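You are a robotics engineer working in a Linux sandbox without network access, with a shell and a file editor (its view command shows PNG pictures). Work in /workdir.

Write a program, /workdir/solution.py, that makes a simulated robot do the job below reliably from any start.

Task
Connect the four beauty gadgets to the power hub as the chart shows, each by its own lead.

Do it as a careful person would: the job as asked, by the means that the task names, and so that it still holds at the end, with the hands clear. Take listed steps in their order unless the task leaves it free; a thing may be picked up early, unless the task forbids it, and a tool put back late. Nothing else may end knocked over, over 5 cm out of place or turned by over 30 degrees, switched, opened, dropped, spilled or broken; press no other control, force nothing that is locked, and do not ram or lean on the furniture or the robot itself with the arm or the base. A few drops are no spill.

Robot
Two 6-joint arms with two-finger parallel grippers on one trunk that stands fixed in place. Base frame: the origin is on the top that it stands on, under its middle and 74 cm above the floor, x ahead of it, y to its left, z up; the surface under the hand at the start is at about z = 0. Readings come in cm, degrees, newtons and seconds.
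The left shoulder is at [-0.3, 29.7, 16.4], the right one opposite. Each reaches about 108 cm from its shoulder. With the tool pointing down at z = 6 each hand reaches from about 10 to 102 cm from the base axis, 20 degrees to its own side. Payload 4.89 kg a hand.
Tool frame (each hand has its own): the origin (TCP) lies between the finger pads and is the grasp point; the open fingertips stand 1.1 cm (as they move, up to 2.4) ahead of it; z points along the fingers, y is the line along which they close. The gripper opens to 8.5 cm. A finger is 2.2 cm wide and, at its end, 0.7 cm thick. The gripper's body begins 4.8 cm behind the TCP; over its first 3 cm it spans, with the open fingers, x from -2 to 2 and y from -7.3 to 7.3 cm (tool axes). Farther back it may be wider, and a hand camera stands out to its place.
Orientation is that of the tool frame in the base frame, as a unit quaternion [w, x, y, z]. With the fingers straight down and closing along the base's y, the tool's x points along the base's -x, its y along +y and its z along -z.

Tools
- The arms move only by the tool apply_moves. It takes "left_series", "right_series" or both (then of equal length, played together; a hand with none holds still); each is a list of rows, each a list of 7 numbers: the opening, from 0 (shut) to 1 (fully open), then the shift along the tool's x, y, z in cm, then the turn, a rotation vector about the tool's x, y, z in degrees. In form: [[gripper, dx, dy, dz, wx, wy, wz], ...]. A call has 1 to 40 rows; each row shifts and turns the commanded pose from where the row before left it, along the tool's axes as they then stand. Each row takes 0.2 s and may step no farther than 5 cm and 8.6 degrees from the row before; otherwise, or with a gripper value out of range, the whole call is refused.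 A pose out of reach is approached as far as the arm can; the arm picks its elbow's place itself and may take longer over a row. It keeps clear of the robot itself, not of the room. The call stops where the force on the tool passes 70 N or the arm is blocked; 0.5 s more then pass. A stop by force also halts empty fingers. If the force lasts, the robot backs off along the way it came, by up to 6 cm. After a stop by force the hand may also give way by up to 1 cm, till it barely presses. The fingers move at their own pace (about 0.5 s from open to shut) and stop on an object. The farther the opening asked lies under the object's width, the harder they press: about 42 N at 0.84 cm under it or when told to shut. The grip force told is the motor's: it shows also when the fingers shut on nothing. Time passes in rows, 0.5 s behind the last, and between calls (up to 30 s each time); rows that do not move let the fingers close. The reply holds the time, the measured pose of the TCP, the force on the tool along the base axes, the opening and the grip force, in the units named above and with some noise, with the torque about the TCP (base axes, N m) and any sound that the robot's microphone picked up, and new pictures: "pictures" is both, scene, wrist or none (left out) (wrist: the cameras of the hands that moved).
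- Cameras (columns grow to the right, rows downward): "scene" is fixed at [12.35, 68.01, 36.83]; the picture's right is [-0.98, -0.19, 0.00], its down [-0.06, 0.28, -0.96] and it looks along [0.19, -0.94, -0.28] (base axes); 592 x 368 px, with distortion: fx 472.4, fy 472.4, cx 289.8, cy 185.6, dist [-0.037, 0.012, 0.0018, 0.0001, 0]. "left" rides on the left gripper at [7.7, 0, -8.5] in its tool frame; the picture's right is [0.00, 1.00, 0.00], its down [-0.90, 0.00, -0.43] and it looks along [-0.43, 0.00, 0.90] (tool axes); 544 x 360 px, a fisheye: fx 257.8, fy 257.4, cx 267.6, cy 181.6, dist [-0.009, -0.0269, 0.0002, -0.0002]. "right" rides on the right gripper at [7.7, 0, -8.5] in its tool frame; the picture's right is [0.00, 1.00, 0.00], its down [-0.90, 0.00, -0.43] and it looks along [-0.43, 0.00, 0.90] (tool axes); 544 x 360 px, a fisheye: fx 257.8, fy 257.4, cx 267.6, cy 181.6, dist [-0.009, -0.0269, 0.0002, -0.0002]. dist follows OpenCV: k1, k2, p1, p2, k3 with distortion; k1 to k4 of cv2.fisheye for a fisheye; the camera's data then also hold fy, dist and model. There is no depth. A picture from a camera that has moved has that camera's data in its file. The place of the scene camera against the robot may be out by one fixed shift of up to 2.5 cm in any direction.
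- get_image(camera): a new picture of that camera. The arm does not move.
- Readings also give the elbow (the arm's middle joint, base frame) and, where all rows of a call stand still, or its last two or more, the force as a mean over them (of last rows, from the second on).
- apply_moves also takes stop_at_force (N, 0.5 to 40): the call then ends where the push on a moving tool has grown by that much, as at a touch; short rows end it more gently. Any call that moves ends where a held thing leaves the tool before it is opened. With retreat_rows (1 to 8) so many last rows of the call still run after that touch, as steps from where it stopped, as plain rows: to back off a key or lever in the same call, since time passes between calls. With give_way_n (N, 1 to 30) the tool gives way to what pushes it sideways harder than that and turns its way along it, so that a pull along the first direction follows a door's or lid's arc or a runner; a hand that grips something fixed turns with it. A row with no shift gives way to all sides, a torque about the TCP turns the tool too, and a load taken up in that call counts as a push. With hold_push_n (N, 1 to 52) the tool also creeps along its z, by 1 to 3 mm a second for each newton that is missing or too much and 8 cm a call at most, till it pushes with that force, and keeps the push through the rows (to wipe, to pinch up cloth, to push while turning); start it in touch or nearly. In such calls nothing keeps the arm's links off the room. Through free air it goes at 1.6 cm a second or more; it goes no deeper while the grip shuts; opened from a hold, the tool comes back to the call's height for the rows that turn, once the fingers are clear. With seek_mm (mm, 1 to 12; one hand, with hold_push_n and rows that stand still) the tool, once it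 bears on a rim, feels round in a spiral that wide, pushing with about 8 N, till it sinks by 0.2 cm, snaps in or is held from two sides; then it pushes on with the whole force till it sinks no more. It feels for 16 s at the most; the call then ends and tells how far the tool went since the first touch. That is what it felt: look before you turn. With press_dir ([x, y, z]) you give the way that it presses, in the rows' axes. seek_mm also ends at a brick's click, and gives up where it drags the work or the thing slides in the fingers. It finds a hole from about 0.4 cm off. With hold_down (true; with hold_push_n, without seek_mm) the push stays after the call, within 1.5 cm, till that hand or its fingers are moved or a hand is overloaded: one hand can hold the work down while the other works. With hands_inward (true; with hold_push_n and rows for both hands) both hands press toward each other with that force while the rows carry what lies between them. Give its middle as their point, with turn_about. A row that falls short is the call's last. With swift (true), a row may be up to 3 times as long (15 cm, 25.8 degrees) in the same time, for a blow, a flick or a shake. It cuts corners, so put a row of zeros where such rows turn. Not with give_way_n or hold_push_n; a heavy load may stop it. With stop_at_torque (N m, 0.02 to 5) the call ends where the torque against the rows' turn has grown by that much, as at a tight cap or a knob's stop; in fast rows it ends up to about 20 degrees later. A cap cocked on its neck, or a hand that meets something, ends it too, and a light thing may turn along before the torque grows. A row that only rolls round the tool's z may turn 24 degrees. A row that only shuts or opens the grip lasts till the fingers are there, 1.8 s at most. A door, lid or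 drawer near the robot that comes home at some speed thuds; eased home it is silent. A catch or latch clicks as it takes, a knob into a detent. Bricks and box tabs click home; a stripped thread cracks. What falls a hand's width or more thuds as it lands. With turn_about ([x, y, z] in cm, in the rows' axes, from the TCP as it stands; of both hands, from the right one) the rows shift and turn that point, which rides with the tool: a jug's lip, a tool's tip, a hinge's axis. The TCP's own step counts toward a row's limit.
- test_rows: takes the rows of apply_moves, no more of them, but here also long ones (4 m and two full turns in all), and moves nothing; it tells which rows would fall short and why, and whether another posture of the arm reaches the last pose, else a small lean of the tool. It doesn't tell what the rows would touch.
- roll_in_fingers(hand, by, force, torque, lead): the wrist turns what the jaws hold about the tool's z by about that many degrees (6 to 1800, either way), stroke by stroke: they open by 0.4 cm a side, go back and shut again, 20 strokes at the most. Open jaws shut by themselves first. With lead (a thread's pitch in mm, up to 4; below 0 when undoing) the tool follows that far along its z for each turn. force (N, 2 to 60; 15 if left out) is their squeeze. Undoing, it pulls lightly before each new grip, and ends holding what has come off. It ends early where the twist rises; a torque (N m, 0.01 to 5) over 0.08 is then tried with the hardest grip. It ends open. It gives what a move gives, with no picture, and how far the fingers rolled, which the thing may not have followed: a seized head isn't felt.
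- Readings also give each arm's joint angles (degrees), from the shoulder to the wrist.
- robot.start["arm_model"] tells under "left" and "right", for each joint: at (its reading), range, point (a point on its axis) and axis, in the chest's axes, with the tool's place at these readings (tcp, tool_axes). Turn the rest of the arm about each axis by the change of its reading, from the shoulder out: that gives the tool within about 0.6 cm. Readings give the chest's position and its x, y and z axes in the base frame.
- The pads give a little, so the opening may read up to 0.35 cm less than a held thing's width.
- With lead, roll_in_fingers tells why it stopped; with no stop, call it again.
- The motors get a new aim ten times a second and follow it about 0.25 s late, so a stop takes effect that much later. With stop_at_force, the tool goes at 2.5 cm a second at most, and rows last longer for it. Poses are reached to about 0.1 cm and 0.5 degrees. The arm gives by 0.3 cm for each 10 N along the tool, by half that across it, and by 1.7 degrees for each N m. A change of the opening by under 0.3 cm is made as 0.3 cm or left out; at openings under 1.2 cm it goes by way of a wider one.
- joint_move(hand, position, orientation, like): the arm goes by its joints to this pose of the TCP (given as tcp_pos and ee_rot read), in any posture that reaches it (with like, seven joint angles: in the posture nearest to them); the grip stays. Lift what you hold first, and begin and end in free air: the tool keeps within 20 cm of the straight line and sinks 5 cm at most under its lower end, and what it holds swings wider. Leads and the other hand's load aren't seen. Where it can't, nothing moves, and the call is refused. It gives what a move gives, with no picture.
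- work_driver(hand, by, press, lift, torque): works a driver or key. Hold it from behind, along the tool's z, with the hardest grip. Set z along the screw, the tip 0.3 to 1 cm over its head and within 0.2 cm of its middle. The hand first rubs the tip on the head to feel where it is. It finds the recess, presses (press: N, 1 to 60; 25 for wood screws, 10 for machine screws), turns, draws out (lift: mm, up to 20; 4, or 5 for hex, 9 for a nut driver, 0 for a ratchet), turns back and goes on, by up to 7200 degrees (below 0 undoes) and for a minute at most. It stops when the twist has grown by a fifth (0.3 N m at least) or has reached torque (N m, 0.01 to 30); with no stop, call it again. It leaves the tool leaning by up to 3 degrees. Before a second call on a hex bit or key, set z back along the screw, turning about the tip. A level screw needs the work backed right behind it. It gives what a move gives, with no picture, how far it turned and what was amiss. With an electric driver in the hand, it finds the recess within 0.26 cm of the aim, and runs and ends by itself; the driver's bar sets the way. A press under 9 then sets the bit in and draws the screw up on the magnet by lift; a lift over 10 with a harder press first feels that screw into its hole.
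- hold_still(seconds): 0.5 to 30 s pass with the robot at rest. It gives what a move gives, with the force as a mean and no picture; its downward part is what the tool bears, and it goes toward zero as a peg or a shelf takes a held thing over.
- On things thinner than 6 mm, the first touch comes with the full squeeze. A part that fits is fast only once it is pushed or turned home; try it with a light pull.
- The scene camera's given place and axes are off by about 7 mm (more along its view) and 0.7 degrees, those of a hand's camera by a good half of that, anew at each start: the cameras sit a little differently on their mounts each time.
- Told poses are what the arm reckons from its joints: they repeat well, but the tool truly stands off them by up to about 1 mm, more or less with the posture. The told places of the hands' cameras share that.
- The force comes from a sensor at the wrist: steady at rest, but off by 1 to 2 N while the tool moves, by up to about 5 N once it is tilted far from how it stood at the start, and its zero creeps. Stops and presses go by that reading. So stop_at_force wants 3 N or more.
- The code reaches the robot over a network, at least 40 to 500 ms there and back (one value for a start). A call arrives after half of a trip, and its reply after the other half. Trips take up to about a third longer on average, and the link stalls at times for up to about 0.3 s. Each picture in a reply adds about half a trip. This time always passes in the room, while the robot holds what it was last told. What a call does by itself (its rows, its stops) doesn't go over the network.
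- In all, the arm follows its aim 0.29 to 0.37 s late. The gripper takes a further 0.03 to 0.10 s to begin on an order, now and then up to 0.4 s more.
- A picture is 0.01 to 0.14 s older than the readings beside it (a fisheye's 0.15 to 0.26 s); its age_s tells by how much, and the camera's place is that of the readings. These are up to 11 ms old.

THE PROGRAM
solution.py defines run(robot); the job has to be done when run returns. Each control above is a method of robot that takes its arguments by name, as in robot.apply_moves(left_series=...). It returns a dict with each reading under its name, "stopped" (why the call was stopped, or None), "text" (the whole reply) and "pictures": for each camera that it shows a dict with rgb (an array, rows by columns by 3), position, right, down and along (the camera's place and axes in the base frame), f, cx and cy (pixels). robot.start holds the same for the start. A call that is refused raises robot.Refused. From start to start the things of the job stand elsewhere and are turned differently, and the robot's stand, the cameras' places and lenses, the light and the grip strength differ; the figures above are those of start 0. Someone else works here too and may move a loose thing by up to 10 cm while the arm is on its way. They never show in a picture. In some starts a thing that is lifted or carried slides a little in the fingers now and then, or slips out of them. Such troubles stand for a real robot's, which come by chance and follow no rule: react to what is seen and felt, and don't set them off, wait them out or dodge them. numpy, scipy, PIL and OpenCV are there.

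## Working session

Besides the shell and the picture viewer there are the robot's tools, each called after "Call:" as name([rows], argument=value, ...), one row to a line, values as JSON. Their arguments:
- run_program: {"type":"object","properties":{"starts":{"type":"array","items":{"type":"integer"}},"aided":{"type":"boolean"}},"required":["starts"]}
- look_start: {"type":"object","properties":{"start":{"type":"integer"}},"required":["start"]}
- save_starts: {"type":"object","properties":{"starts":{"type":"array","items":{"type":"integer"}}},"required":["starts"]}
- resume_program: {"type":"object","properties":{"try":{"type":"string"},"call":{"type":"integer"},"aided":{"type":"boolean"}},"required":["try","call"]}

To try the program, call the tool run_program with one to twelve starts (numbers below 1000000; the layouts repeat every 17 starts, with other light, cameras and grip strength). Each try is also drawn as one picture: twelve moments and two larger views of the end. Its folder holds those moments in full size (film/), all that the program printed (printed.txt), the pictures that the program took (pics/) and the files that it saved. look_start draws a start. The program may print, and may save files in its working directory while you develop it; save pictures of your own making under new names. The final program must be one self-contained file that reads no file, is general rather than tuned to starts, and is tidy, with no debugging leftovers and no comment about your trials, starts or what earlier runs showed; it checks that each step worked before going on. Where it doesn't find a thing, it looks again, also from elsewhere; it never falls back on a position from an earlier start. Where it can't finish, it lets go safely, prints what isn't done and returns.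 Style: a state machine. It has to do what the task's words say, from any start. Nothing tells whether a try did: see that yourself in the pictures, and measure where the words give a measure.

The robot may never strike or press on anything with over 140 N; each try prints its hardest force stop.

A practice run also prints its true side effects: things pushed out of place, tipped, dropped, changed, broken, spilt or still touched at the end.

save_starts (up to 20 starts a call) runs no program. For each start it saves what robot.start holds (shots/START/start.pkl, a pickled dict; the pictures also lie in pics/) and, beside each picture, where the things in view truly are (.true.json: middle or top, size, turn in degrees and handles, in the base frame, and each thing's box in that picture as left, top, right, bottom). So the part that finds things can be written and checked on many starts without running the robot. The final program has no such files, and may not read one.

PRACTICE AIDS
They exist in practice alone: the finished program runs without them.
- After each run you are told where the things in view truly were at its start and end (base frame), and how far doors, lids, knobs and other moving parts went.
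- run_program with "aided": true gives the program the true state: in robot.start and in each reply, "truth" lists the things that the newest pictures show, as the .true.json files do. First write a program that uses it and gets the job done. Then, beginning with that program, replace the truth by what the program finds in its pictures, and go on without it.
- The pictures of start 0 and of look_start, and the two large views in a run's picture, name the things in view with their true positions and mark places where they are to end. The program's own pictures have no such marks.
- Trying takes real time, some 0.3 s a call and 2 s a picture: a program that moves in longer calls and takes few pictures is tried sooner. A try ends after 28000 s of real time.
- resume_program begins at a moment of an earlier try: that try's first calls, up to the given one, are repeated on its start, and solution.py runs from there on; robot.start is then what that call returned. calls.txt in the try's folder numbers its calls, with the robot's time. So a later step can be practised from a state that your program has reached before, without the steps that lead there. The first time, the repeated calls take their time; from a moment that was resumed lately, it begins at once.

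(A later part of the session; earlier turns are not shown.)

Call:
run_program(starts=[3,5,6,7,25,26])

```text
start 3: the program ran to its end; ended at 704 s after 422 calls; force stops 0; side effects: none; picture: runs/015_start3/film.png
truly, at the start (base frame, cm): red lead middle [26.8, -10.4, 0.3]; red plug middle [37.1, -14.5, 0.6], turned -94.0 degrees; red plug middle [37.6, -7.7, 0.6], turned -94.0 degrees; blue lead middle [20.5, 7.7, 0.2]; blue plug middle [28.5, 15.3, 0.5], turned -64.0 degrees; blue plug middle [31.4, 9.2, 0.5], turned -64.0 degrees; black lead middle [16.4, -25.7, 0.2]; black plug middle [26.8, -29.4, 0.6], turned -92.0 degrees; black plug middle [27.1, -22.6, 0.6], turned -92.0 degrees; yellow lead middle [20.1, -15.2, 0.2]; yellow plug middle [30.0, -10.2, 0.5], turned -81.0 degrees; yellow plug middle [30.9, -17.0, 0.5], turned -81.0 degrees; brush washer middle [47.5, -33.0, 7.1], turned -90.0 degrees; nail drill middle [47.5, 5.2, 9.4], turned -90.0 degrees; lit mirror middle [47.5, 15.8, 10.5], turned -90.0 degrees; wax warmer middle [47.5, -22.4, 6.3], turned -90.0 degrees
truly, at the end (base frame, cm): red lead middle [31.8, 6.4, 1.3]; red plug middle [41.3, -3.1, 3.0], turned -91.0 degrees; red plug middle [41.3, 15.8, 2.9], turned -90.0 degrees; blue lead middle [31.5, -14.0, 1.9]; blue plug middle [41.2, -6.7, 3.0], turned -89.0 degrees; blue plug middle [41.1, -22.4, 3.0], turned -90.0 degrees; black lead middle [31.6, -3.3, 1.3]; black plug middle [41.2, -10.3, 2.9], turned -90.0 degrees; black plug middle [41.3, 5.2, 3.0], turned -91.0 degrees; yellow lead middle [31.8, -23.4, 1.4]; yellow plug middle [41.2, -13.9, 3.0], turned -89.0 degrees; yellow plug middle [41.1, -33.0, 3.0], turned -90.0 degrees;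 lit mirror middle [47.6, 15.8, 10.5], turned -90.0 degrees; nail drill middle [47.6, 5.2, 9.4], turned -90.0 degrees; purple pyjama top middle [52.8, 34.7, 4.4], its own corners (two of the hem, then the upper outer ends) [[62.2, 35.5, 0.4], [51.8, 32.9, 0.2], [60.9, 47.6, 1.2], [59.7, 28.8, 0.1]], the middle of its top edge [41.8, 37.9, 0.4], 12% lying open; power hub middle [47.6, -8.5, 3.1], turned -90.0 degrees

start 5: the program ran to its end; ended at 617 s after 286 calls; force stops 0; side effects: none; picture: runs/015_start5/film.png
truly, at the start (base frame, cm): red lead middle [24.8, -1.1, 0.2]; red plug middle [34.4, -6.4, 0.6], turned -101.0 degrees; red plug middle [35.7, 0.3, 0.6], turned -101.0 degrees; blue lead middle [15.5, 4.3, 0.3]; blue plug middle [26.7, 7.1, 0.5], turned -94.0 degrees; blue plug middle [25.2, -0.2, 0.5], turned -92.0 degrees; black lead middle [21.3, -24.3, 0.3]; black plug middle [30.7, -30.7, 0.6], turned -109.0 degrees; black plug middle [31.9, -24.0, 0.6], turned -107.0 degrees; yellow lead middle [19.6, -16.8, 0.3]; yellow plug middle [30.1, -12.2, 0.5], turned -82.0 degrees; yellow plug middle [29.7, -18.6, 0.5], turned -79.0 degrees; lit mirror middle [47.5, 15.8, 10.5], turned -90.0 degrees; nail drill middle [47.5, 5.2, 9.4], turned -90.0 degrees; brush washer middle [47.5, -33.0, 7.1], turned -90.0 degrees; purple pyjama top middle [52.8, 34.7, 4.4], its own corners (two of the hem, then the upper outer ends) [[62.2, 35.5, 0.4], [51.8, 32.9, 0.2], [60.9, 47.6, 1.2], [59.7, 28.8, 0.1]], the middle of its top edge [41.8, 37.9, 0.4], 12% lying open
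truly, at the end (base frame, cm): red lead middle [31.7, 6.4, 1.4]; red plug middle [41.3, -3.1, 3.0], turned -91.0 degrees; red plug middle [41.3, 15.8, 3.0], turned -90.0 degrees; blue lead middle [31.5, -14.2, 2.0]; blue plug middle [41.2, -6.7, 3.0], turned -90.0 degrees; blue plug middle [41.1, -22.4, 3.0], turned -90.0 degrees; black lead middle [31.4, -2.7, 1.3]; black plug middle [41.3, -10.3, 3.0], turned -90.0 degrees; black plug middle [41.3, 5.2, 3.0], turned -90.0 degrees; yellow lead middle [31.8, -23.4, 1.5]; yellow plug middle [41.2, -13.9, 3.0], turned -90.0 degrees; yellow plug middle [41.1, -33.0, 3.0], turned -90.0 degrees; lit mirror middle [47.6, 15.8, 10.5], turned -90.0 degrees; nail drill middle [47.6, 5.2, 9.4], turned -90.0 degrees; purple pyjama top middle [52.8, 34.7, 4.4], its own corners (two of the hem, then the upper outer ends) [[62.2, 35.5, 0.4], [51.8, 32.9, 0.2], [60.9, 47.6, 1.2], [59.7, 28.8, 0.1]], the middle of its top edge [41.8, 37.9, 0.4], 12% lying open; power hub middle [47.6, -8.5, 3.1], turned -90.0 degrees

start 6: the program ran to its end; ended at 650 s after 291 calls; force stops 0; side effects: none; picture: runs/015_start6/film.png
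truly, at the start (base frame, cm): red lead middle [21.2, -2.8, 0.2]; red plug middle [31.3, -7.3, 0.6], turned -96.0 degrees; red plug middle [32.0, -0.5, 0.6], turned -96.0 degrees; blue lead middle [26.7, 19.9, 0.2]; blue plug middle [37.7, 21.3, 0.5], turned -101.0 degrees; blue plug middle [36.3, 14.6, 0.5], turned -101.0 degrees; black lead middle [23.2, -34.4, 0.2]; black plug middle [34.2, -33.4, 0.6], turned -67.0 degrees; black plug middle [31.5, -27.2, 0.6], turned -67.0 degrees; yellow lead middle [21.9, -15.0, 0.2]; yellow plug middle [33.0, -15.4, 0.5], turned -110.0 degrees; yellow plug middle [30.5, -21.7, 0.5], turned -110.0 degrees; brush washer middle [47.5, -33.0, 7.1], turned -90.0 degrees; lit mirror middle [47.5, 15.8, 10.5], turned -90.0 degrees; nail drill middle [47.5, 5.2, 9.4], turned -90.0 degrees; wax warmer middle [47.5, -22.4, 6.3], turned -90.0 degrees
truly, at the end (base frame, cm): red lead middle [31.7, 6.3, 1.4]; red plug middle [41.2, -3.0, 2.9], turned -91.0 degrees; red plug middle [41.2, 15.8, 2.9], turned -89.0 degrees; blue lead middle [31.3, -14.4, 1.7]; blue plug middle [41.2, -6.7, 3.0], turned -90.0 degrees; blue plug middle [41.1, -22.4, 3.0], turned -91.0 degrees; black lead middle [31.4, -2.4, 1.6]; black plug middle [41.2, -10.3, 2.9], turned -92.0 degrees; black plug middle [41.3, 5.2, 3.0], turned -91.0 degrees; yellow lead middle [31.8, -23.4, 1.5]; yellow plug middle [41.2, -13.9, 3.0], turned -90.0 degrees; yellow plug middle [41.1, -33.0, 3.0], turned -90.0 degrees; lit mirror middle [47.6, 15.8, 10.5], turned -90.0 degrees; nail drill middle [47.6, 5.2, 9.4], turned -90.0 degrees; purple pyjama top middle [52.8, 34.8, 4.4], its own corners (two of the hem, then the upper outer ends) [[62.2, 35.6, 0.4], [51.8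, 32.9, 0.2], [60.9, 47.6, 1.2], [59.7, 28.8, 0.1]], the middle of its top edge [41.8, 37.9, 0.4], 12% lying open; power hub middle [47.6, -8.5, 3.1], turned -90.0 degrees

start 7: the program ran to its end; ended at 642 s after 271 calls; force stops 0; side effects: none; picture: runs/015_start7/film.png
truly, at the start (base frame, cm): red lead middle [23.8, -6.4, 0.2]; red plug middle [34.7, -8.2, 0.6], turned -81.0 degrees; red plug middle [33.7, -1.5, 0.6], turned -81.0 degrees; blue lead middle [25.1, 5.5, 0.2]; blue plug middle [32.6, 13.6, 0.5], turned -61.0 degrees; blue plug middle [35.8, 7.6, 0.5], turned -61.0 degrees; black lead middle [26.9, -26.2, 0.3]; black plug middle [34.7, -34.0, 0.6], turned -117.0 degrees; black plug middle [37.8, -28.1, 0.6], turned -118.0 degrees; yellow lead middle [24.9, -22.0, 0.3]; yellow plug middle [33.5, -15.0, 0.5], turned -70.0 degrees; yellow plug middle [35.8, -21.4, 0.5], turned -70.0 degrees; brush washer middle [47.5, -33.0, 7.1], turned -90.0 degrees; wax warmer middle [47.5, -22.4, 6.3], turned -90.0 degrees; lit mirror middle [47.5, 15.8, 10.5], turned -90.0 degrees; nail drill middle [47.5, 5.2, 9.4], turned -90.0 degrees
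truly, at the end (base frame, cm): red lead middle [31.7, 6.4, 1.4]; red plug middle [41.3, -3.0, 3.0], turned -90.0 degrees; red plug middle [41.2, 15.8, 2.9], turned -90.0 degrees; blue lead middle [31.5, -13.9, 2.1]; blue plug middle [41.2, -6.6, 3.0], turned -90.0 degrees; blue plug middle [41.1, -22.4, 3.0], turned -90.0 degrees; black lead middle [31.3, -2.6, 1.5]; black plug middle [41.3, -10.2, 3.0], turned -90.0 degrees; black plug middle [41.3, 5.2, 3.0], turned -90.0 degrees; yellow lead middle [31.8, -23.3, 1.5]; yellow plug middle [41.3, -13.8, 3.0], turned -90.0 degrees; yellow plug middle [41.1, -33.0, 3.0], turned -90.0 degrees; lit mirror middle [47.6, 15.8, 10.5], turned -90.0 degrees; nail drill middle [47.6, 5.2, 9.4], turned -90.0 degrees; purple pyjama top middle [52.8, 34.8, 4.4], its own corners (two of the hem, then the upper outer ends) [[62.2, 35.6, 0.4], [51.8, 32.9, 0.2], [60.9, 47.6, 1.2], [59.7, 28.8, 0.1]], the middle of its top edge [41.8, 37.9, 0.4], 12% lying open; power hub middle [47.6, -8.4, 3.1], turned -90.0 degrees

start 25: the program ran to its end; ended at 1375 s after 704 calls; force stops 0; side effects: none; picture: runs/015_start25/film.png
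truly, at the start (base frame, cm): red lead middle [24.0, 4.9, 0.2]; red plug middle [34.0, 0.1, 0.6], turned -97.0 degrees; red plug middle [34.9, 6.9, 0.6], turned -97.0 degrees; blue lead middle [13.9, 2.0, 0.3]; blue plug middle [24.5, 5.2, 0.5], turned -92.0 degrees; blue plug middle [24.2, -1.6, 0.5], turned -91.0 degrees; black lead middle [20.8, -25.9, 0.2]; black plug middle [30.5, -31.3, 0.6], turned -101.0 degrees; black plug middle [31.8, -24.6, 0.6], turned -101.0 degrees; yellow lead middle [26.2, -15.2, 0.2]; yellow plug middle [34.8, -8.3, 0.5], turned -69.0 degrees; yellow plug middle [37.1, -14.7, 0.5], turned -69.0 degrees; brush washer middle [47.5, -33.0, 7.1], turned -90.0 degrees; lit mirror middle [47.5, 15.8, 10.5], turned -90.0 degrees; nail drill middle [47.5, 5.2, 9.4], turned -90.0 degrees; wax warmer middle [47.5, -22.4, 6.3], turned -90.0 degrees
truly, at the end (base frame, cm): red lead middle [31.7, 6.4, 1.4]; red plug middle [41.2, -3.1, 3.0], turned -90.0 degrees; red plug middle [41.3, 15.8, 3.0], turned -90.0 degrees; blue lead middle [4.8, 19.9, 1.7]; blue plug middle [14.4, 25.5, 0.5], turned -85.0 degrees; blue plug middle [13.7, 17.6, 0.7], turned -101.0 degrees; black lead middle [31.4, -2.9, 1.4]; black plug middle [41.2, -10.3, 3.0], turned -90.0 degrees; black plug middle [41.2, 5.2, 2.9], turned -91.0 degrees; yellow lead middle [31.8, -23.5, 1.5]; yellow plug middle [41.2, -13.9, 3.0], turned -89.0 degrees; yellow plug middle [41.1, -33.0, 3.0], turned -90.0 degrees; brush washer middle [47.6, -33.0, 7.1], turned -90.0 degrees; wax warmer middle [47.5, -22.4, 6.3], turned -90.0 degrees; power hub middle [47.6, -8.5, 3.1], turned -90.0 degrees
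Not done: the blue lead in port 2 of the power hub
Not done: the blue lead in the wax warmer

start 26: the program ran to its end; ended at 767 s after 295 calls; force stops 0; side effects: none; picture: runs/015_start26/film.png
truly, at the start (base frame, cm): red lead middle [26.6, -9.6, 0.2]; red plug middle [36.8, -14.2, 0.6], turned -97.0 degrees; red plug middle [37.3, -7.4, 0.6], turned -99.0 degrees; blue lead middle [22.0, 11.3, 0.2]; blue plug middle [30.1, 18.8, 0.5], turned -65.0 degrees; blue plug middle [32.8, 12.6, 0.5], turned -65.0 degrees; black lead middle [26.3, -26.9, 0.2]; black plug middle [35.2, -33.5, 0.6], turned -109.0 degrees; black plug middle [37.4, -27.1, 0.6], turned -109.0 degrees; yellow lead middle [20.6, -9.8, 0.3]; yellow plug middle [31.7, -9.7, 0.5], turned -106.0 degrees; yellow plug middle [29.5, -16.0, 0.5], turned -105.0 degrees; brush washer middle [47.5, -33.0, 7.1], turned -90.0 degrees; wax warmer middle [47.5, -22.4, 6.3], turned -90.0 degrees; lit mirror middle [47.5, 15.8, 10.5], turned -90.0 degrees; nail drill middle [47.5, 5.2, 9.4], turned -90.0 degrees
truly, at the end (base frame, cm): red lead middle [31.8, 6.4, 1.3]; red plug middle [41.3, -3.1, 3.0], turned -91.0 degrees; red plug middle [41.3, 15.8, 3.0], turned -90.0 degrees; blue lead middle [31.8, -14.4, 2.1]; blue plug middle [41.2, -6.7, 3.0], turned -90.0 degrees; blue plug middle [41.1, -22.4, 3.0], turned -91.0 degrees; black lead middle [31.4, -2.6, 1.3]; black plug middle [41.3, -10.3, 3.0], turned -91.0 degrees; yellow lead middle [31.8, -23.4, 1.5]; yellow plug middle [41.2, -13.9, 3.0], turned -90.0 degrees; yellow plug middle [41.1, -33.0, 3.0], turned -90.0 degrees; lit mirror middle [47.6, 15.8, 10.5], turned -90.0 degrees; nail drill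 middle [47.6, 5.2, 9.4], turned -90.0 degrees; purple pyjama top middle [52.8, 34.8, 4.4], its own corners (two of the hem, then the upper outer ends) [[62.2, 35.6, 0.4], [51.8, 32.9, 0.2], [60.9, 47.6, 1.2], [59.7, 28.8, 0.1]], the middle of its top edge [41.8, 37.9, 0.4], 12% lying open; power hub middle [47.6, -8.5, 3.1], turned -90.0 degrees
```

```bash
cd /workdir && ls src dev && wc -l src/*.py && cat src/00_head.py src/05_debug.py src/10_camera.py
```

```text
dev:
base0.py
base1.py
build.py
cam0.py
clear.py
exp1.py
exp2.py
lg.sh
lib.py
mont.py
mounts.pkl
old_job.py
ortho.py
reach.py
t1.py
t10.py
t11.py
t12.py
t13.py
t14.py
t15.py
t16.py
t17.py
t18.py
t19.py
t2.py
t20.py
t3.py
t4.py
t5.py
t6.py
t7.py
t8.py
t9.py
tri.py
vm.py

src:
00_head.py
05_debug.py
10_camera.py
20_plugs.py
25_cords.py
30_devices.py
40_hand.py
50_job.py
   59 src/00_head.py
    8 src/05_debug.py
  182 src/10_camera.py
  227 src/20_plugs.py
  166 src/25_cords.py
  120 src/30_devices.py
  150 src/40_hand.py
  470 src/50_job.py
 1382 total
"""Connects the four beauty gadgets to the power hub as the chart shows."""
import itertools
from collections import namedtuple

import cv2
import numpy as np
from scipy import ndimage, sparse
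from scipy.optimize import least_squares
from scipy.sparse import csgraph
from scipy.spatial.transform import Rotation

# The gripper (cm).
FINGER_HALF_WIDTH = 1.1
FINGER_THICK = 0.7
OPEN_TIP = 1.1
SHUT_TIP = 2.4
FULL_OPENING = 8.5

# A plug is a metal tip, a body and a strain relief; its origin is the middle of the body's front (cm).
Kind = namedtuple("Kind", "name width height body tip relief socket_width socket_height")
BARREL = Kind("barrel", 1.2, 1.2, 2.6, 1.0, 1.0, 0.65, 0.65)
USB_A = Kind("USB-A", 1.8, 1.0, 2.55, 0.95, 1.0, 1.35, 0.6)
USB_C = Kind("USB-C", 1.4, 0.9, 2.5, 0.7, 1.0, 0.95, 0.35)
RELIEF_RADII = (0.38, 0.24)
LEAD_LENGTH = 40.0

# The devices: the base's width and hue (log red/green, log blue/green, against the table), the whole
# height, how far behind the face the upper part begins, the bay's place to the left of the hub's,
# and the ports (place to the left of the face's middle, kind of plug).
Model = namedtuple("Model", "name width hue height set_back bay ports")
HUB = Model("power hub", 15.6, (-0.09, 0.19), 6.2, 0.0, 0.0,
            ((5.4, BARREL), (1.8, USB_A), (-1.8, BARREL), (-5.4, USB_A)))
MIRROR = Model("lit mirror", 9.8, (-0.09, 0.16), 20.9, 4.0, 24.3, ((0.0, BARREL),))
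DRILL = Model("nail drill", 8.8, (0.30, 0.29), 18.8, 4.0, 13.7, ((0.0, BARREL),))
WARMER = Model("wax warmer", 9.2, (0.07, 0.54), 12.5, 0.8, -13.9, ((0.0, USB_C),))
WASHER = Model("brush washer", 9.2, (-0.59, 0.04), 14.2, 1.0, -24.5, ((0.0, USB_C),))
MODELS = (HUB, MIRROR, DRILL, WARMER, WASHER)
BASE_DEPTH, BASE_HEIGHT, PORT_HEIGHT = 10.0, 6.2, 2.96

# The chart: for each of the hub's ports, the lead and the gadget.
CHART = (("red", MIRROR), ("blue", WARMER), ("black", DRILL), ("yellow", WASHER))

# How the work is done.
LEAN = 15.0            # degrees, of the fingers while they hold a plug
HOLD_AT = -1.45        # cm from the front of a plug's body: where the fingertips hold it
SIDE_GAP = 0.45        # cm between each open finger and what it is to take
CORD_ROOM = 0.8        # cm, the width that is allowed for a cord
CLEAR = 0.008          # the share of the fingers' place that other cords may cover
CARRY_HEIGHT = 4.5     # cm, of the fingertips with a plug
SNAG = 6.0             # N, a pull that means that a lead has caught on something
FIRM = 15.0            # N, a push that is more than a plug's friction in its port
MOST_PUSH = 55.0       # N
STIFFNESS = 26.0       # N/cm, of the arm behind a plug
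MOST_TRIES = 10        # at the plugs of one lead
MOST_MOVES = 7         # of one lead by its cord
ARM_RADIUS = 9.0       # cm that the hand keeps from the middle of the other upper arm
ORDER = ("red", "yellow", "black", "blue")  # the outer gadgets first, unless a lead's place is free sooner
PARKED = [15.0, -5.0, 0.0, 45.0, 100.0, 90.0, 0.0]
SEARCH = ((0, 0), (0, 0.13), (0, -0.13), (0.13, 0), (-0.13, 0), (0, 0.28), (0, -0.28))
import pickle  #DBG
_N = [0]  #DBG
_LOG = lambda: open("log.txt", "a")  #DBG
def trace(*a): print(f"[{_N[0]}]", *[np.round(x, 2).tolist() if isinstance(x, (np.ndarray, float, np.floating)) else x for x in a], file=_LOG(), flush=True)  #DBG
def keep(v):  #DBG
    _N[0] += 1  #DBG
    d = dict(v.__dict__); d["rgb"] = v.rgb.astype(np.uint8); d["camera"] = dict(v.camera.__dict__)  #DBG
    pickle.dump(d, open(f"v{_N[0]:03d}.pkl", "wb"))  #DBG
# ---------------------------------------------------------------- geometry and pictures

DOWN = np.diag([-1.0, 1.0, -1.0])
UP = np.array([0.0, 0.0, 1.0])


def attitude(yaw, pitch=0.0, roll=0.0):
    """Axes of a thing whose x points `yaw` degrees to the left and `pitch` degrees upward."""
    return Rotation.from_euler("ZYX", [yaw, -pitch, roll], degrees=True).as_matrix()


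def tool_axes(yaw, lean):
    """Tool axes with the fingers down, leaning `lean` degrees toward the heading `yaw`."""
    return attitude(yaw, lean) @ DOWN


def heading(yaw):
    return attitude(yaw)[:, 0]


def yaw_of(direction):
    return float(np.degrees(np.arctan2(direction[1], direction[0])))


def wrap(angle):
    return (angle + 180.0) % 360.0 - 180.0


def turned(rotvec):
    return Rotation.from_rotvec(rotvec).as_matrix()


def rotvec_of(axes):
    return Rotation.from_matrix(axes).as_rotvec()


def axes_of(quaternion):
    return Rotation.from_quat(np.roll(quaternion, -1)).as_matrix()


def blur(image, sigma):
    return cv2.GaussianBlur(image, (0, 0), sigma)


def sample(image, pixels):
    """The image's values at sub-pixel places, given as a rows x columns x 2 array."""
    pixels = pixels.astype(np.float32)
    return cv2.remap(image, pixels[..., 0], pixels[..., 1], cv2.INTER_LINEAR)


def picture_axes(picture):
    left, _, right = np.linalg.svd(np.column_stack([picture[k] for k in ("right", "down", "along")]))
    return left @ right


class Camera:
    """The hand's camera: its place in the tool frame, as told and as calibrated, and its colour cast."""

    def __init__(self, reading, side):
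        axes, picture = axes_of(reading[side + "_ee_rot"]), reading["pictures"][side]
        self.told_place = axes.T @ (np.asarray(picture["position"]) - reading[side + "_tcp_pos"])
        self.told_axes = axes.T @ picture_axes(picture)
        self.error = np.zeros(6)
        self.table_colour = np.ones(3, np.float32)

    def pose(self):
        return self.told_place + self.error[:3], self.told_axes @ turned(np.radians(self.error[3:]))


class View:
    """A picture of the hand's fisheye camera, with the tool's pose at that moment."""

    def __init__(self, picture, camera, opening):
        self.rgb = np.asarray(picture["rgb"], np.float32)
        self.focal = np.array([picture["f"], picture["fy"]])
        self.middle = np.array([picture["cx"], picture["cy"]])
        self.dist = np.asarray(picture["dist"], float)
        self.camera, self.opening = camera, opening
        self.axes = picture_axes(picture) @ camera.told_axes.T
        self.tcp = np.asarray(picture["position"]) - self.axes @ camera.told_place

    def eye(self):
        return self.tcp + self.axes @ self.camera.pose()[0]

    def bent(self, angle):
        k, square = self.dist, angle * angle
        return angle * (1 + square * (k[0] + square * (k[1] + square * (k[2] + square * k[3]))))

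    def project_tool(self, points):
        place, axes = self.camera.pose()
        seen = (np.asarray(points) - place) @ axes
        radius = np.hypot(seen[..., 0], seen[..., 1]) + 1e-9
        angle = np.minimum(np.arctan2(radius, seen[..., 2]), 1.4)
        return seen[..., :2] * (self.bent(angle) / radius)[..., None] * self.focal + self.middle

    def project(self, points):
        return self.project_tool((np.asarray(points) - self.tcp) @ self.axes)

    def ray(self, pixels):
        flat = (np.asarray(pixels, float) - self.middle) / self.focal
        radius = np.linalg.norm(flat, axis=-1, keepdims=True) + 1e-9
        angle = radius
        for _ in range(8):
            angle = angle + radius - self.bent(angle)
        seen = np.concatenate([flat / radius * np.sin(angle), np.cos(angle)], -1)
        return seen @ (self.axes @ self.camera.pose()[1]).T

    def tints(self, points):
        """The colours at these points, as multiples of the table's colour."""
        return sample(self.rgb, self.project(points)) / self.camera.table_colour

    def sees(self, points):
        """Which points lie in the picture and are not behind the gripper."""
        place = self.camera.pose()[0]
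        rays = (np.asarray(points) - self.tcp) @ self.axes - place
        level = place + rays * ((OPEN_TIP - place[2]) / np.maximum(rays[..., 2:], 1e-3))
        between = (np.abs(level[..., 1]) < self.opening / 2 - 0.4) & (level[..., 0] > -7)
        offset = self.project(points) - self.middle
        inside = (np.hypot(offset[..., 0], offset[..., 1]) < 240) & (np.abs(offset[..., 1]) < 172)
        return inside & (between | (level[..., 0] > FINGER_HALF_WIDTH + 0.4))

    def at_height(self, pixels, height):
        ray, eye = self.ray(pixels), self.eye()
        return eye + ray * ((height - eye[2]) / ray[..., 2:])


# ---------------------------------------------------------------- calibration on the fingertips

def fingertip_edges(opening):
    """Points on the edges of the open pads (tool frame), and beside each a point on its brighter side."""
    inner, far, near, tip, root = opening / 2 - 0.133, -0.84, 1.045, 0.8, -2.617
    rubber, outer = inner + 0.303, inner + 0.818
    edges = [((far, inner, tip - 0.3), (far, inner, tip - 2.0), (0, -1, 0), 8),
             ((far + 0.3, inner, tip), (near - 0.3, inner, tip), (0, -1, 0), 8),
             ((near, inner + 0.05, tip), (near, inner + 0.2, tip), (0, 0, 1), 6),
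             ((near, rubber, tip - 0.3), (near, rubber, root + 0.3), (0, 1, 0), 10),
             ((near, outer, tip - 1.1), (near, outer, root + 0.3), (0, -1, 0), 10),
             ((near, rubber + 0.1, root), (near, outer - 0.1, root), (0, 0, 1), 5)]
    points, ahead, bright = [], [], []
    for mirror in (np.array([1, 1, 1]), np.array([1, -1, 1])):
        for start, end, side, count in edges:
            line = np.linspace(start, end, count)
            points.append(line * mirror)
            ahead.append((line + 0.02 * np.subtract(end, start)) * mirror)
            bright.append((line + 0.05 * np.array(side)) * mirror)
    return np.vstack(points), np.vstack(ahead), np.vstack(bright)


def calibrate(views):
    """Corrects the camera's mount so that the open fingertips show where they are. Returns the misfit (px)."""
    view, camera = views[0], views[0].camera
    grey = np.median([v.rgb.mean(2) for v in views], axis=0).astype(np.float32)
    points, ahead, bright = fingertip_edges(view.opening)
    camera.error = np.zeros(6)
    pixels = view.project_tool(points)
    normal = (view.project_tool(ahead) - pixels) @ np.array([[0.0, 1.0], [-1.0, 0.0]])
    normal /= np.linalg.norm(normal, axis=1, keepdims=True)
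    normal *= np.sign(np.sum(normal * (view.project_tool(bright) - pixels), 1))[:, None]

    def slopes(image, places):
        return sample(image, places + 0.7 * normal) - sample(image, places - 0.7 * normal)

    def placed(error):
        camera.error = np.asarray(error, float)
        return view.project_tool(points)

    soft, steps = blur(np.log(grey + 10), 1.3), np.arange(-1.1, 1.11, 0.1)
    trials = [(x, y, z, 0, 0, 0) for x in steps for y in steps for z in steps]
    scores = np.clip(slopes(soft, np.array([placed(t) for t in trials])), -0.12, 0.12).sum(1)
    error = np.array(trials[int(np.argmax(scores))], float)
    sharp, reach = blur(grey, 0.6), np.linspace(-2.5, 2.5, 21)
    for _ in range(3):
        pixels = placed(error)
        slope = slopes(sharp, pixels + reach[:, None, None] * normal)
        weight = np.maximum(slope - 0.5 * np.maximum(slope.max(0), 0), 1e-6)
        found = pixels + normal * ((weight * reach[:, None]).sum(0) / weight.sum(0))[:, None]

        def misfit(e):
            return np.concatenate([np.sum((placed(e) - found) * normal, 1), e[:3] / 0.5, e[3:] / 0.3])

        error = least_squares(misfit, error, loss="soft_l1", f_scale=0.4).x
    return float(np.median(np.abs(misfit(error)[:-6])))
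```

```bash
cd /workdir && cat src/20_plugs.py src/25_cords.py
```

```text
# ---------------------------------------------------------------- finding plugs and cords

CELL = 0.1


def grid(xs, ys):
    return np.meshgrid(xs, ys, indexing="ij")


def learn_table_colour(views):
    """Takes the table's colour from views that look straight down on it."""
    across, along = grid(np.arange(-8, 8, 0.4), np.arange(-8, 8, 0.4))
    patch = np.stack([across, along, 0 * along], -1)
    colours = [sample(v.rgb, v.project(patch + v.eye() * [1, 1, 0])).reshape(-1, 3) for v in views]
    views[0].camera.table_colour = np.median(np.vstack(colours), 0).astype(np.float32)


def paint(tints, colour):
    """A measure that rises by about 1 from the bare table, lit or shaded, to a lead of this colour."""
    red, green, blue = np.moveaxis(np.log(tints + 0.03), -1, 0)
    if colour == "red":
        return np.clip((red - green) / 0.8, 0, 1)
    if colour == "blue":
        return np.clip((blue - red) / 1.0, 0, 1)
    if colour == "yellow":
        return np.clip((green - blue) / 0.7, 0, 1)
    return -np.maximum(np.maximum(red, green), blue - 0.2) / 0.7


class Plan:
    """Views redrawn as one map of the table, with the places where each lead's colour shows."""

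    def __init__(self, views, low, high):
        self.views, self.low = views, np.asarray(low[:2], float)
        xs, ys = grid(*(np.arange(a, b, CELL) for a, b in zip(low[:2], high[:2])))
        self.points = np.stack([xs, ys, np.full_like(xs, 0.5)], -1)
        nearest, self.tints = np.full(xs.shape, np.inf), np.ones(self.points.shape, np.float32)
        for view in views:
            distance = np.where(view.sees(self.points), np.linalg.norm(self.points - view.eye(), axis=-1), np.inf)
            self.tints[distance < nearest] = view.tints(self.points)[distance < nearest]
            nearest = np.minimum(nearest, distance)
        self.seen = np.isfinite(nearest)
        logs = np.log(self.tints + 0.03)
        table = cv2.resize(ndimage.median_filter(logs[2::5, 2::5], (11, 11, 1)), logs.shape[1::-1])
        red, green, blue = np.moveaxis(logs - table, -1, 0)
        dark = np.clip(-green, 0, 1)
        masks = {"red": red - green > 0.16 + 0.17 * dark,
                 "blue": (blue - green > 0.4 - 0.15 * dark) & (red - green < 0.03),
                 "yellow": (green - blue > 0.27 + 0.3 * dark) & (red - green < 0.3)}
        coloured = ndimage.binary_dilation(masks["red"] | masks["blue"] | masks["yellow"])
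        masks["black"] = (np.maximum(red, green) < -0.46) & ~coloured
        self.masks = {colour: mask.astype(np.float32) for colour, mask in masks.items()}
        self.leads = np.max(list(self.masks.values()), 0)

    def at(self, image, points):
        """The values of a map-sized image at a list or a grid of points."""
        if points.ndim == 2:
            return self.at(image, points[None])[0]
        return sample(image, (points[..., 1::-1] - self.low[::-1]) / CELL)

    def view_of(self, points):
        """The view that shows all these points from nearest, or None."""
        views = [view for view in self.views if view.sees(points).all()]
        return min(views, key=lambda view: np.linalg.norm(view.eye() - points.mean(0)), default=None)

    def plug_guesses(self, colour):
        """The places (middle of the body) and headings that look like a plug, the best first."""
        own = self.masks[colour]
        likely = own + 0.6 * (self.leads - own)
        thick = blur(own, 3.5)
        thick[1::2], thick[:, 1::2] = 0, 0
        places = self.points[thick > 0.55][:4000]
        if not len(places):
            return []
        zones = [(likely, 1.0, np.linspace(-1.15, 1.15, 7), (-0.4, 0, 0.4)),
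                 (likely, 0.4, (-1.6, -1.9, -2.2, -2.5), (0,)),
                 (own, -0.3, (1.6, 1.9), (-0.45, 0.45)),
                 (own, -0.4, (2.6, 2.9, 3.2), (-0.2, 0, 0.2)),
                 (own, -0.6, (-1, 0, 1), (-1.3, 1.3)),
                 (own, -0.3, (-1.8, -2.3), (-0.65, 0.65))]
        yaws = np.arange(-180, 180, 10)
        scores = np.zeros((len(places), len(yaws)))
        for image, weight, along, across in zones:
            zone = np.array([(x, y, 0) for x in along for y in across])
            for i, yaw in enumerate(yaws):
                scores[:, i] += weight * self.at(image, places[:, None] + zone @ attitude(yaw).T).mean(1)
        guesses, best = [], scores.max(1)
        while best.max() > 1.0 and len(guesses) < 5:
            i = int(np.argmax(best))
            yaw = float(yaws[np.argmax(scores[i])])
            guesses.append((places[i], yaw, float(best[i])))
            offset = (places - places[i]) @ attitude(yaw)
            best[(np.abs(offset[:, 0]) < 2.6) & (np.abs(offset[:, 1]) < 1.0)] = 0
        return guesses


def ring(x, radius):
    angles = np.linspace(0, 2 * np.pi, 20, endpoint=False)
    return np.column_stack([np.full(20, x), radius * np.cos(angles), radius * np.sin(angles)])


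def plug_parts(kind):
    """The corners of the body, less its rounded edges, and of the strain relief."""
    front, back, width, height = 0.0, -kind.body, kind.width - 0.1, kind.height - 0.07
    if kind is BARREL:
        body = np.vstack([ring(front, width / 2), ring(back, width / 2)])
    else:
        body = np.array([(x, y * width, z * height) for x in (front, back) for y in (-0.5, 0.5) for z in (-0.5, 0.5)])
    return body, np.vstack([ring(-kind.body, RELIEF_RADII[0]), ring(-kind.body - kind.relief, RELIEF_RADII[1])])


class Plug:
    """A plug's pose, and how well its outline fits the pictures."""

    def __init__(self, colour, kind, place, axes):
        self.colour, self.kind, self.place, self.axes = colour, kind, np.asarray(place, float), axes
        self.fit = self.sureness = 0.0
        self.in_hand, self.view = False, None

    def copy(self):
        return Plug(self.colour, self.kind, self.place, self.axes)

    def at(self, along, across=0.0, up=0.0):
        return self.place + self.axes @ [along, across, up]

    def middle(self):
        return self.at(-self.kind.body / 2)

    def yaw(self):
        return yaw_of(self.axes[:, 0])

    def pitch(self):
        return float(np.degrees(np.arcsin(self.axes[2, 0])))

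    def outline(self, view):
        """Points on the outline (plug frame), their pixels and the outward normals there."""
        parts = plug_parts(self.kind)
        pixels = [view.project(self.place + part @ self.axes.T).astype(np.float32) for part in parts]
        orders = [cv2.convexHull(p, returnPoints=False)[:, 0] for p in pixels]
        points, normals = [], []
        for own, other in ((0, 1), (1, 0)):
            loop = np.append(orders[own], orders[own][0])
            sides = np.diff(pixels[own][loop], axis=0)
            lengths = np.linalg.norm(sides, axis=1) + 1e-6
            run = np.append(0, np.cumsum(lengths))
            for way in np.linspace(0, run[-1], 24 if own else 56, endpoint=False):
                i = int(np.searchsorted(run, way, "right")) - 1
                share = (way - run[i]) / lengths[i]
                point = parts[own][loop[i]] * (1 - share) + parts[own][loop[i + 1]] * share
                pixel = pixels[own][loop[i]] + share * sides[i]
                hidden = cv2.pointPolygonTest(pixels[other][orders[other]], tuple(map(float, pixel)), True) > -1.5
                hidden = hidden or self.in_hand and abs(point[1]) > self.kind.width / 2 - 0.2
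                if not hidden and point[0] > 0.1 - self.kind.body - self.kind.relief:
                    points.append(point)
                    normals.append(np.array([sides[i][1], -sides[i][0]]) / lengths[i])
        points = np.array(points)
        return points, view.project(self.place + points @ self.axes.T), np.array(normals)

    def edges(self, view, reach):
        """Where the picture shows the outline, within `reach` cm of where it is expected, and how surely."""
        points, pixels, normals = self.outline(view)
        reach = max(reach * view.focal[0] / np.linalg.norm(self.middle() - view.eye()), 1.5)
        steps = np.arange(-reach - 1, reach + 1, 0.25)[:, None]
        line = pixels + steps[..., None] * normals
        inner, outer = (sample(view.rgb, line + side * normals) / view.camera.table_colour for side in (-1, 1))
        drop = (paint(inner, self.colour) - paint(outer, self.colour)) * (1 - 0.35 * (steps / reach) ** 2)
        contrast = np.linalg.norm(inner - outer, axis=-1) * (np.abs(steps - steps[np.argmax(drop, 0), 0]) < 1.6)
        weight = np.maximum(contrast - 0.75 * contrast.max(0), 1e-9)
        found = pixels + normals * ((weight * steps).sum(0) / weight.sum(0))[:, None]
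        return points, found, normals, np.clip(drop.max(0) / 0.2 - 0.5, 0, 1)

    def refine(self, views, slack, reaches=(0.45, 0.3, 0.15), about=-1.3):
        """Fits the outline to the views, moving it within its slack and turning it about a point of its axis."""
        place, axes, pivot = self.place, self.axes, np.array([about, 0, 0])
        change = np.zeros(6)

        def settle(change):
            self.axes = axes @ turned(np.radians(change[3:]))
            self.place = place + axes @ (pivot + change[:3]) - self.axes @ pivot

        def misfit(change):
            settle(change)
            gaps = [trust * np.sum((view.project(self.place + points @ self.axes.T) - found) * normals, 1)
                    for view, (points, found, normals, trust) in zip(views, edges)]
            return np.concatenate(gaps + [change / slack])

        for reach in reaches:
            edges = [self.edges(view, reach) for view in views]
            change = least_squares(misfit, change, loss="soft_l1", f_scale=0.4, max_nfev=12).x
            gaps = misfit(change)[:-6]
        trust = np.concatenate([edge[3] for edge in edges])
        self.fit = float(np.mean(trust * np.exp(-(gaps / (trust + 1e-3) / 0.9) ** 2)))
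        return self


# How far a plug may be from where it is thought to be: along (cm) and about (degrees) its own axes.
LYING = np.array([1.0, 1.0, 0.03, 1.0, 1.0, 20.0])
ON_EDGE = np.array([1.0, 0.03, 1.0, 1.0, 20.0, 1.0])
PROPPED = np.array([1.0, 0.5, 0.5, 8.0, 5.0, 5.0])
IN_HAND = np.array([0.02, 0.01, 0.5, 0.1, 2.0, 0.1])
IN_PORT = np.array([0.03, 0.05, 0.02, 1.0, 6.0, 6.0])
SEATED = np.array([0.4, 0.4, 0.03, 1.0, 1.0, 5.0])


def lying_plug(view, colour, kind, middle, yaw):
    """The plug of this kind that best fits a guess, lying flat or standing on its edge."""
    front = middle * [1, 1, 0] + heading(yaw) * kind.body / 2
    plug = Plug(colour, kind, front + UP * kind.height / 2, attitude(yaw)).refine([view], LYING)
    if kind is not BARREL and plug.fit < 0.75:
        on_edge = Plug(colour, kind, front + UP * kind.width / 2, attitude(yaw, 0, 90)).refine([view], ON_EDGE)
        if on_edge.fit > plug.fit + 0.1:
            return on_edge
    return plug


def plugs_in(plan, colour, kinds):
    """The plugs of a colour that lie on the mapped part of the table."""
    plugs = []
    for middle, yaw, score in plan.plug_guesses(colour):
        view = plan.view_of(middle + np.outer((2, -2.5), heading(yaw)))
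        if view is not None:
            plug = max((lying_plug(view, colour, kind, middle, yaw) for kind in kinds), key=lambda p: p.fit)
            plug.view, plug.sureness = view, plug.fit + score - 1.4
            plugs.append(plug)
    return plugs


# ---------------------------------------------------------------- following cords

STEP = 0.2


def resampled(line):
    """A line of points, smoothed and evenly spaced."""
    line = ndimage.gaussian_filter1d(line, 2.5, axis=0, mode="nearest")
    run = np.append(0, np.cumsum(np.linalg.norm(np.diff(line, axis=0), axis=1)))
    return np.column_stack([np.interp(np.arange(0, run[-1] + 1e-6, STEP), run, column) for column in line.T])


def follow_cord(plan, colour, plugs):
    """The middle line of a lead from plug to plug, as far as the map shows it; None if it shows none."""
    own = blur(plan.masks[colour], 1.2)[::2, ::2]
    points = plan.points[::2, ::2]
    away = ndimage.distance_transform_edt(own < 0.3) * STEP
    near = (away < 1.0) | (away < 3.0) & (blur(plan.leads, 2.0)[::2, ::2] > 0.15)
    weight = own.copy()
    for plug in plugs:
        apart = np.linalg.norm((points - plug.at(-2.5))[..., :2], axis=-1)
        near, weight = near | (apart < 2.5), weight + 20 * (apart < 0.5)
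    labels, count = ndimage.label(near)
    if not count:
        return None
    cells = labels == 1 + np.argmax(ndimage.sum(weight, labels, np.arange(1, count + 1)))
    number = np.cumsum(cells).reshape(cells.shape) - 1
    cost = 1 / (0.04 + own + 0.15 * plan.leads[::2, ::2])
    graph = sparse.csr_matrix((cells.sum(),) * 2)
    for i, j in ((0, 1), (1, 0), (1, 1), (1, -1)):
        rows, columns = np.nonzero(cells & ndimage.shift(cells, (-i, -j), order=0))
        lengths = np.hypot(i, j) * (cost[rows, columns] + cost[rows + i, columns + j])
        graph += sparse.csr_matrix((lengths, (number[rows, columns], number[rows + i, columns + j])), graph.shape)
    places, sure = points[cells], own[cells] > 0.5

    def spread(start):
        return csgraph.dijkstra(graph, directed=False, indices=start, return_predecessors=True)

    apart = [np.linalg.norm((places - plug.at(-0.5))[:, :2], axis=1) for plug in plugs[:2]]
    ends = [int(np.argmin(gaps)) for gaps in apart if gaps.min() < 0.5]
    while len(ends) < 2:
        ends.append(int(np.argmax(spread(ends[0] if ends else int(np.argmax(sure)))[0] * sure)))
    far, before = spread(ends)
    halves = []
    for end, earlier in zip(ends, before):
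        halves.append([int(np.argmax(far.min(0) * sure))])
        while halves[-1][-1] != end:
            halves[-1].append(earlier[halves[-1][-1]])
    return resampled(places[halves[0][::-1] + halves[1]])


def gap_to(area, points):
    """How far some points keep from the convex area around others; below 0 where they enter it."""
    hull = cv2.convexHull(np.array(area, np.float32)[:, :2].copy())
    return -max(cv2.pointPolygonTest(hull, (float(x), float(y)), True) for x, y, _ in points)


def clutter(plan, colour, place, yaw, width):
    """How much cord lies where the open fingers would stand around a thing of this width (0 to 1)."""
    xs, ys = grid(np.arange(-1.3, 1.31, CELL), np.linspace(-1, 1, 41) * (width / 2 + SIDE_GAP + 0.85))
    points = place + np.stack([xs, ys, 0 * xs], -1) @ attitude(yaw).T
    own = plan.at(plan.masks[colour], points)
    foreign = plan.at(plan.leads, points) - own
    return float(np.mean(foreign * (np.abs(ys) > width / 2 - 0.2) + own * (np.abs(ys) > width / 2 + 0.4)))


def way_in(plan, plug):
    """How far behind their hold on a plug the fingers best come down, and how awkward that is (0: not at all)."""
    def trouble(shift):
        covered = clutter(plan, plug.colour, plug.at(HOLD_AT - shift), plug.yaw(), plug.kind.width)
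        return 0.3 * shift + (covered > CLEAR) * (3 + 30 * covered)

    shift = min(np.arange(0, 6.1, 0.5), key=trouble)
    return float(shift), trouble(shift)


class End:
    """One end of a connection: a device's port and the lead that belongs in it."""

    def __init__(self, colour, device, number):
        self.colour, self.device, self.number = colour, device, number
        self.kind = device.model.ports[number][1]
        self.taken = self.home = False

    def port(self):
        return self.device.port(self.number)

    def plug(self):
        """The plug as it sits when it is home."""
        return Plug(self.colour, self.kind, self.port(), attitude(self.device.yaw))

    def __str__(self):
        port = f"port {self.number + 1} of the " if self.device.model is HUB else "the "
        return f"the {self.colour} lead in {port}{self.device.model.name}"


class Lead:
    """A lead: its two ends, and what was last seen of it on the table."""

    def __init__(self, colour, hub, number, gadget):
        self.colour, self.ends = colour, [End(colour, hub, number), End(colour, gadget, 0)]
        self.plugs, self.line = [], None
        self.moves = self.tries = 0

    def open_ends(self):
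        return [end for end in self.ends if not end.taken]

    def is_loose(self):
        return len(self.open_ends()) == 2

    def ports(self):
        """The places of those of its ports that were found, the left one first."""
        return sorted((end.port() for end in self.ends if end.device.is_found()), key=lambda port: -port[1])

    def loop(self):
        """The corners of the part of the table that the lead covers once it is in."""
        ports = self.ports()
        return ports + [port - [7, 0, 0] for port in ports] + [np.mean(ports, 0) - [16.5, y, 0] for y in (-3, 3)]

    def plugs_on(self, plan):
        """The lead's plugs that lie on the table, the surest first."""
        seated = np.array([end.plug().at(along) for end in self.ends if end.taken for along in (0, -1, -2, -3)])

        def is_seated(plug):
            places = plug.view.at_height(plug.view.project(seated), 0.5)
            return np.linalg.norm(places - plug.middle(), axis=1).min() < 1.3

        plugs = plugs_in(plan, self.colour, {end.kind for end in self.open_ends()})
        plugs = [plug for plug in plugs if plug.sureness > 0.15 and (self.is_loose() or not is_seated(plug))]
        return sorted(plugs, key=lambda plug: -plug.sureness)[:len(self.open_ends())]

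    def find(self, plan):
        """Finds the free plugs and the cord: anticlockwise if it is loose, else from its free end."""
        self.plugs = sorted(self.plugs_on(plan), key=lambda plug: -plug.place[1])
        line = self.line = follow_cord(plan, self.colour, self.plugs)
        if line is None:
            return
        if self.is_loose():
            backward = cv2.contourArea(line[:, :2].astype(np.float32), True) < 0
        else:
            port = next(end.port() for end in self.ends if end.taken)
            backward = not self.plugs and np.diff(np.linalg.norm(line[[0, -1]] - port, axis=1))[0] > 0
        self.line = line[::-1] if backward else line

    def is_found(self):
        if self.is_loose():
            return self.line is not None and len(self.line) * STEP > 0.88 * LEAD_LENGTH
        return bool(self.plugs)

    def handle(self):
        """The point of the line to move the lead by: its middle, or close behind the one free plug."""
        return len(self.line) // 2 if self.is_loose() else min(round(8 / STEP), len(self.line) - 1)

    def holds(self, plan, aside):
        """Points of the line with room for the fingers, with the cord's heading there.

        Those come first that lie `aside` cm from the handle.
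        """
        indices = sorted(range(30, len(self.line) - 30, 3),
                         key=lambda index: abs(abs(index - self.handle()) * STEP - aside))
        for index in indices[:40 if self.is_loose() else 14]:
            tangent = yaw_of(self.line[index + 4] - self.line[index - 4])
            if clutter(plan, self.colour, self.line[index], tangent, CORD_ROOM) < CLEAR:
                yield index, tangent
```

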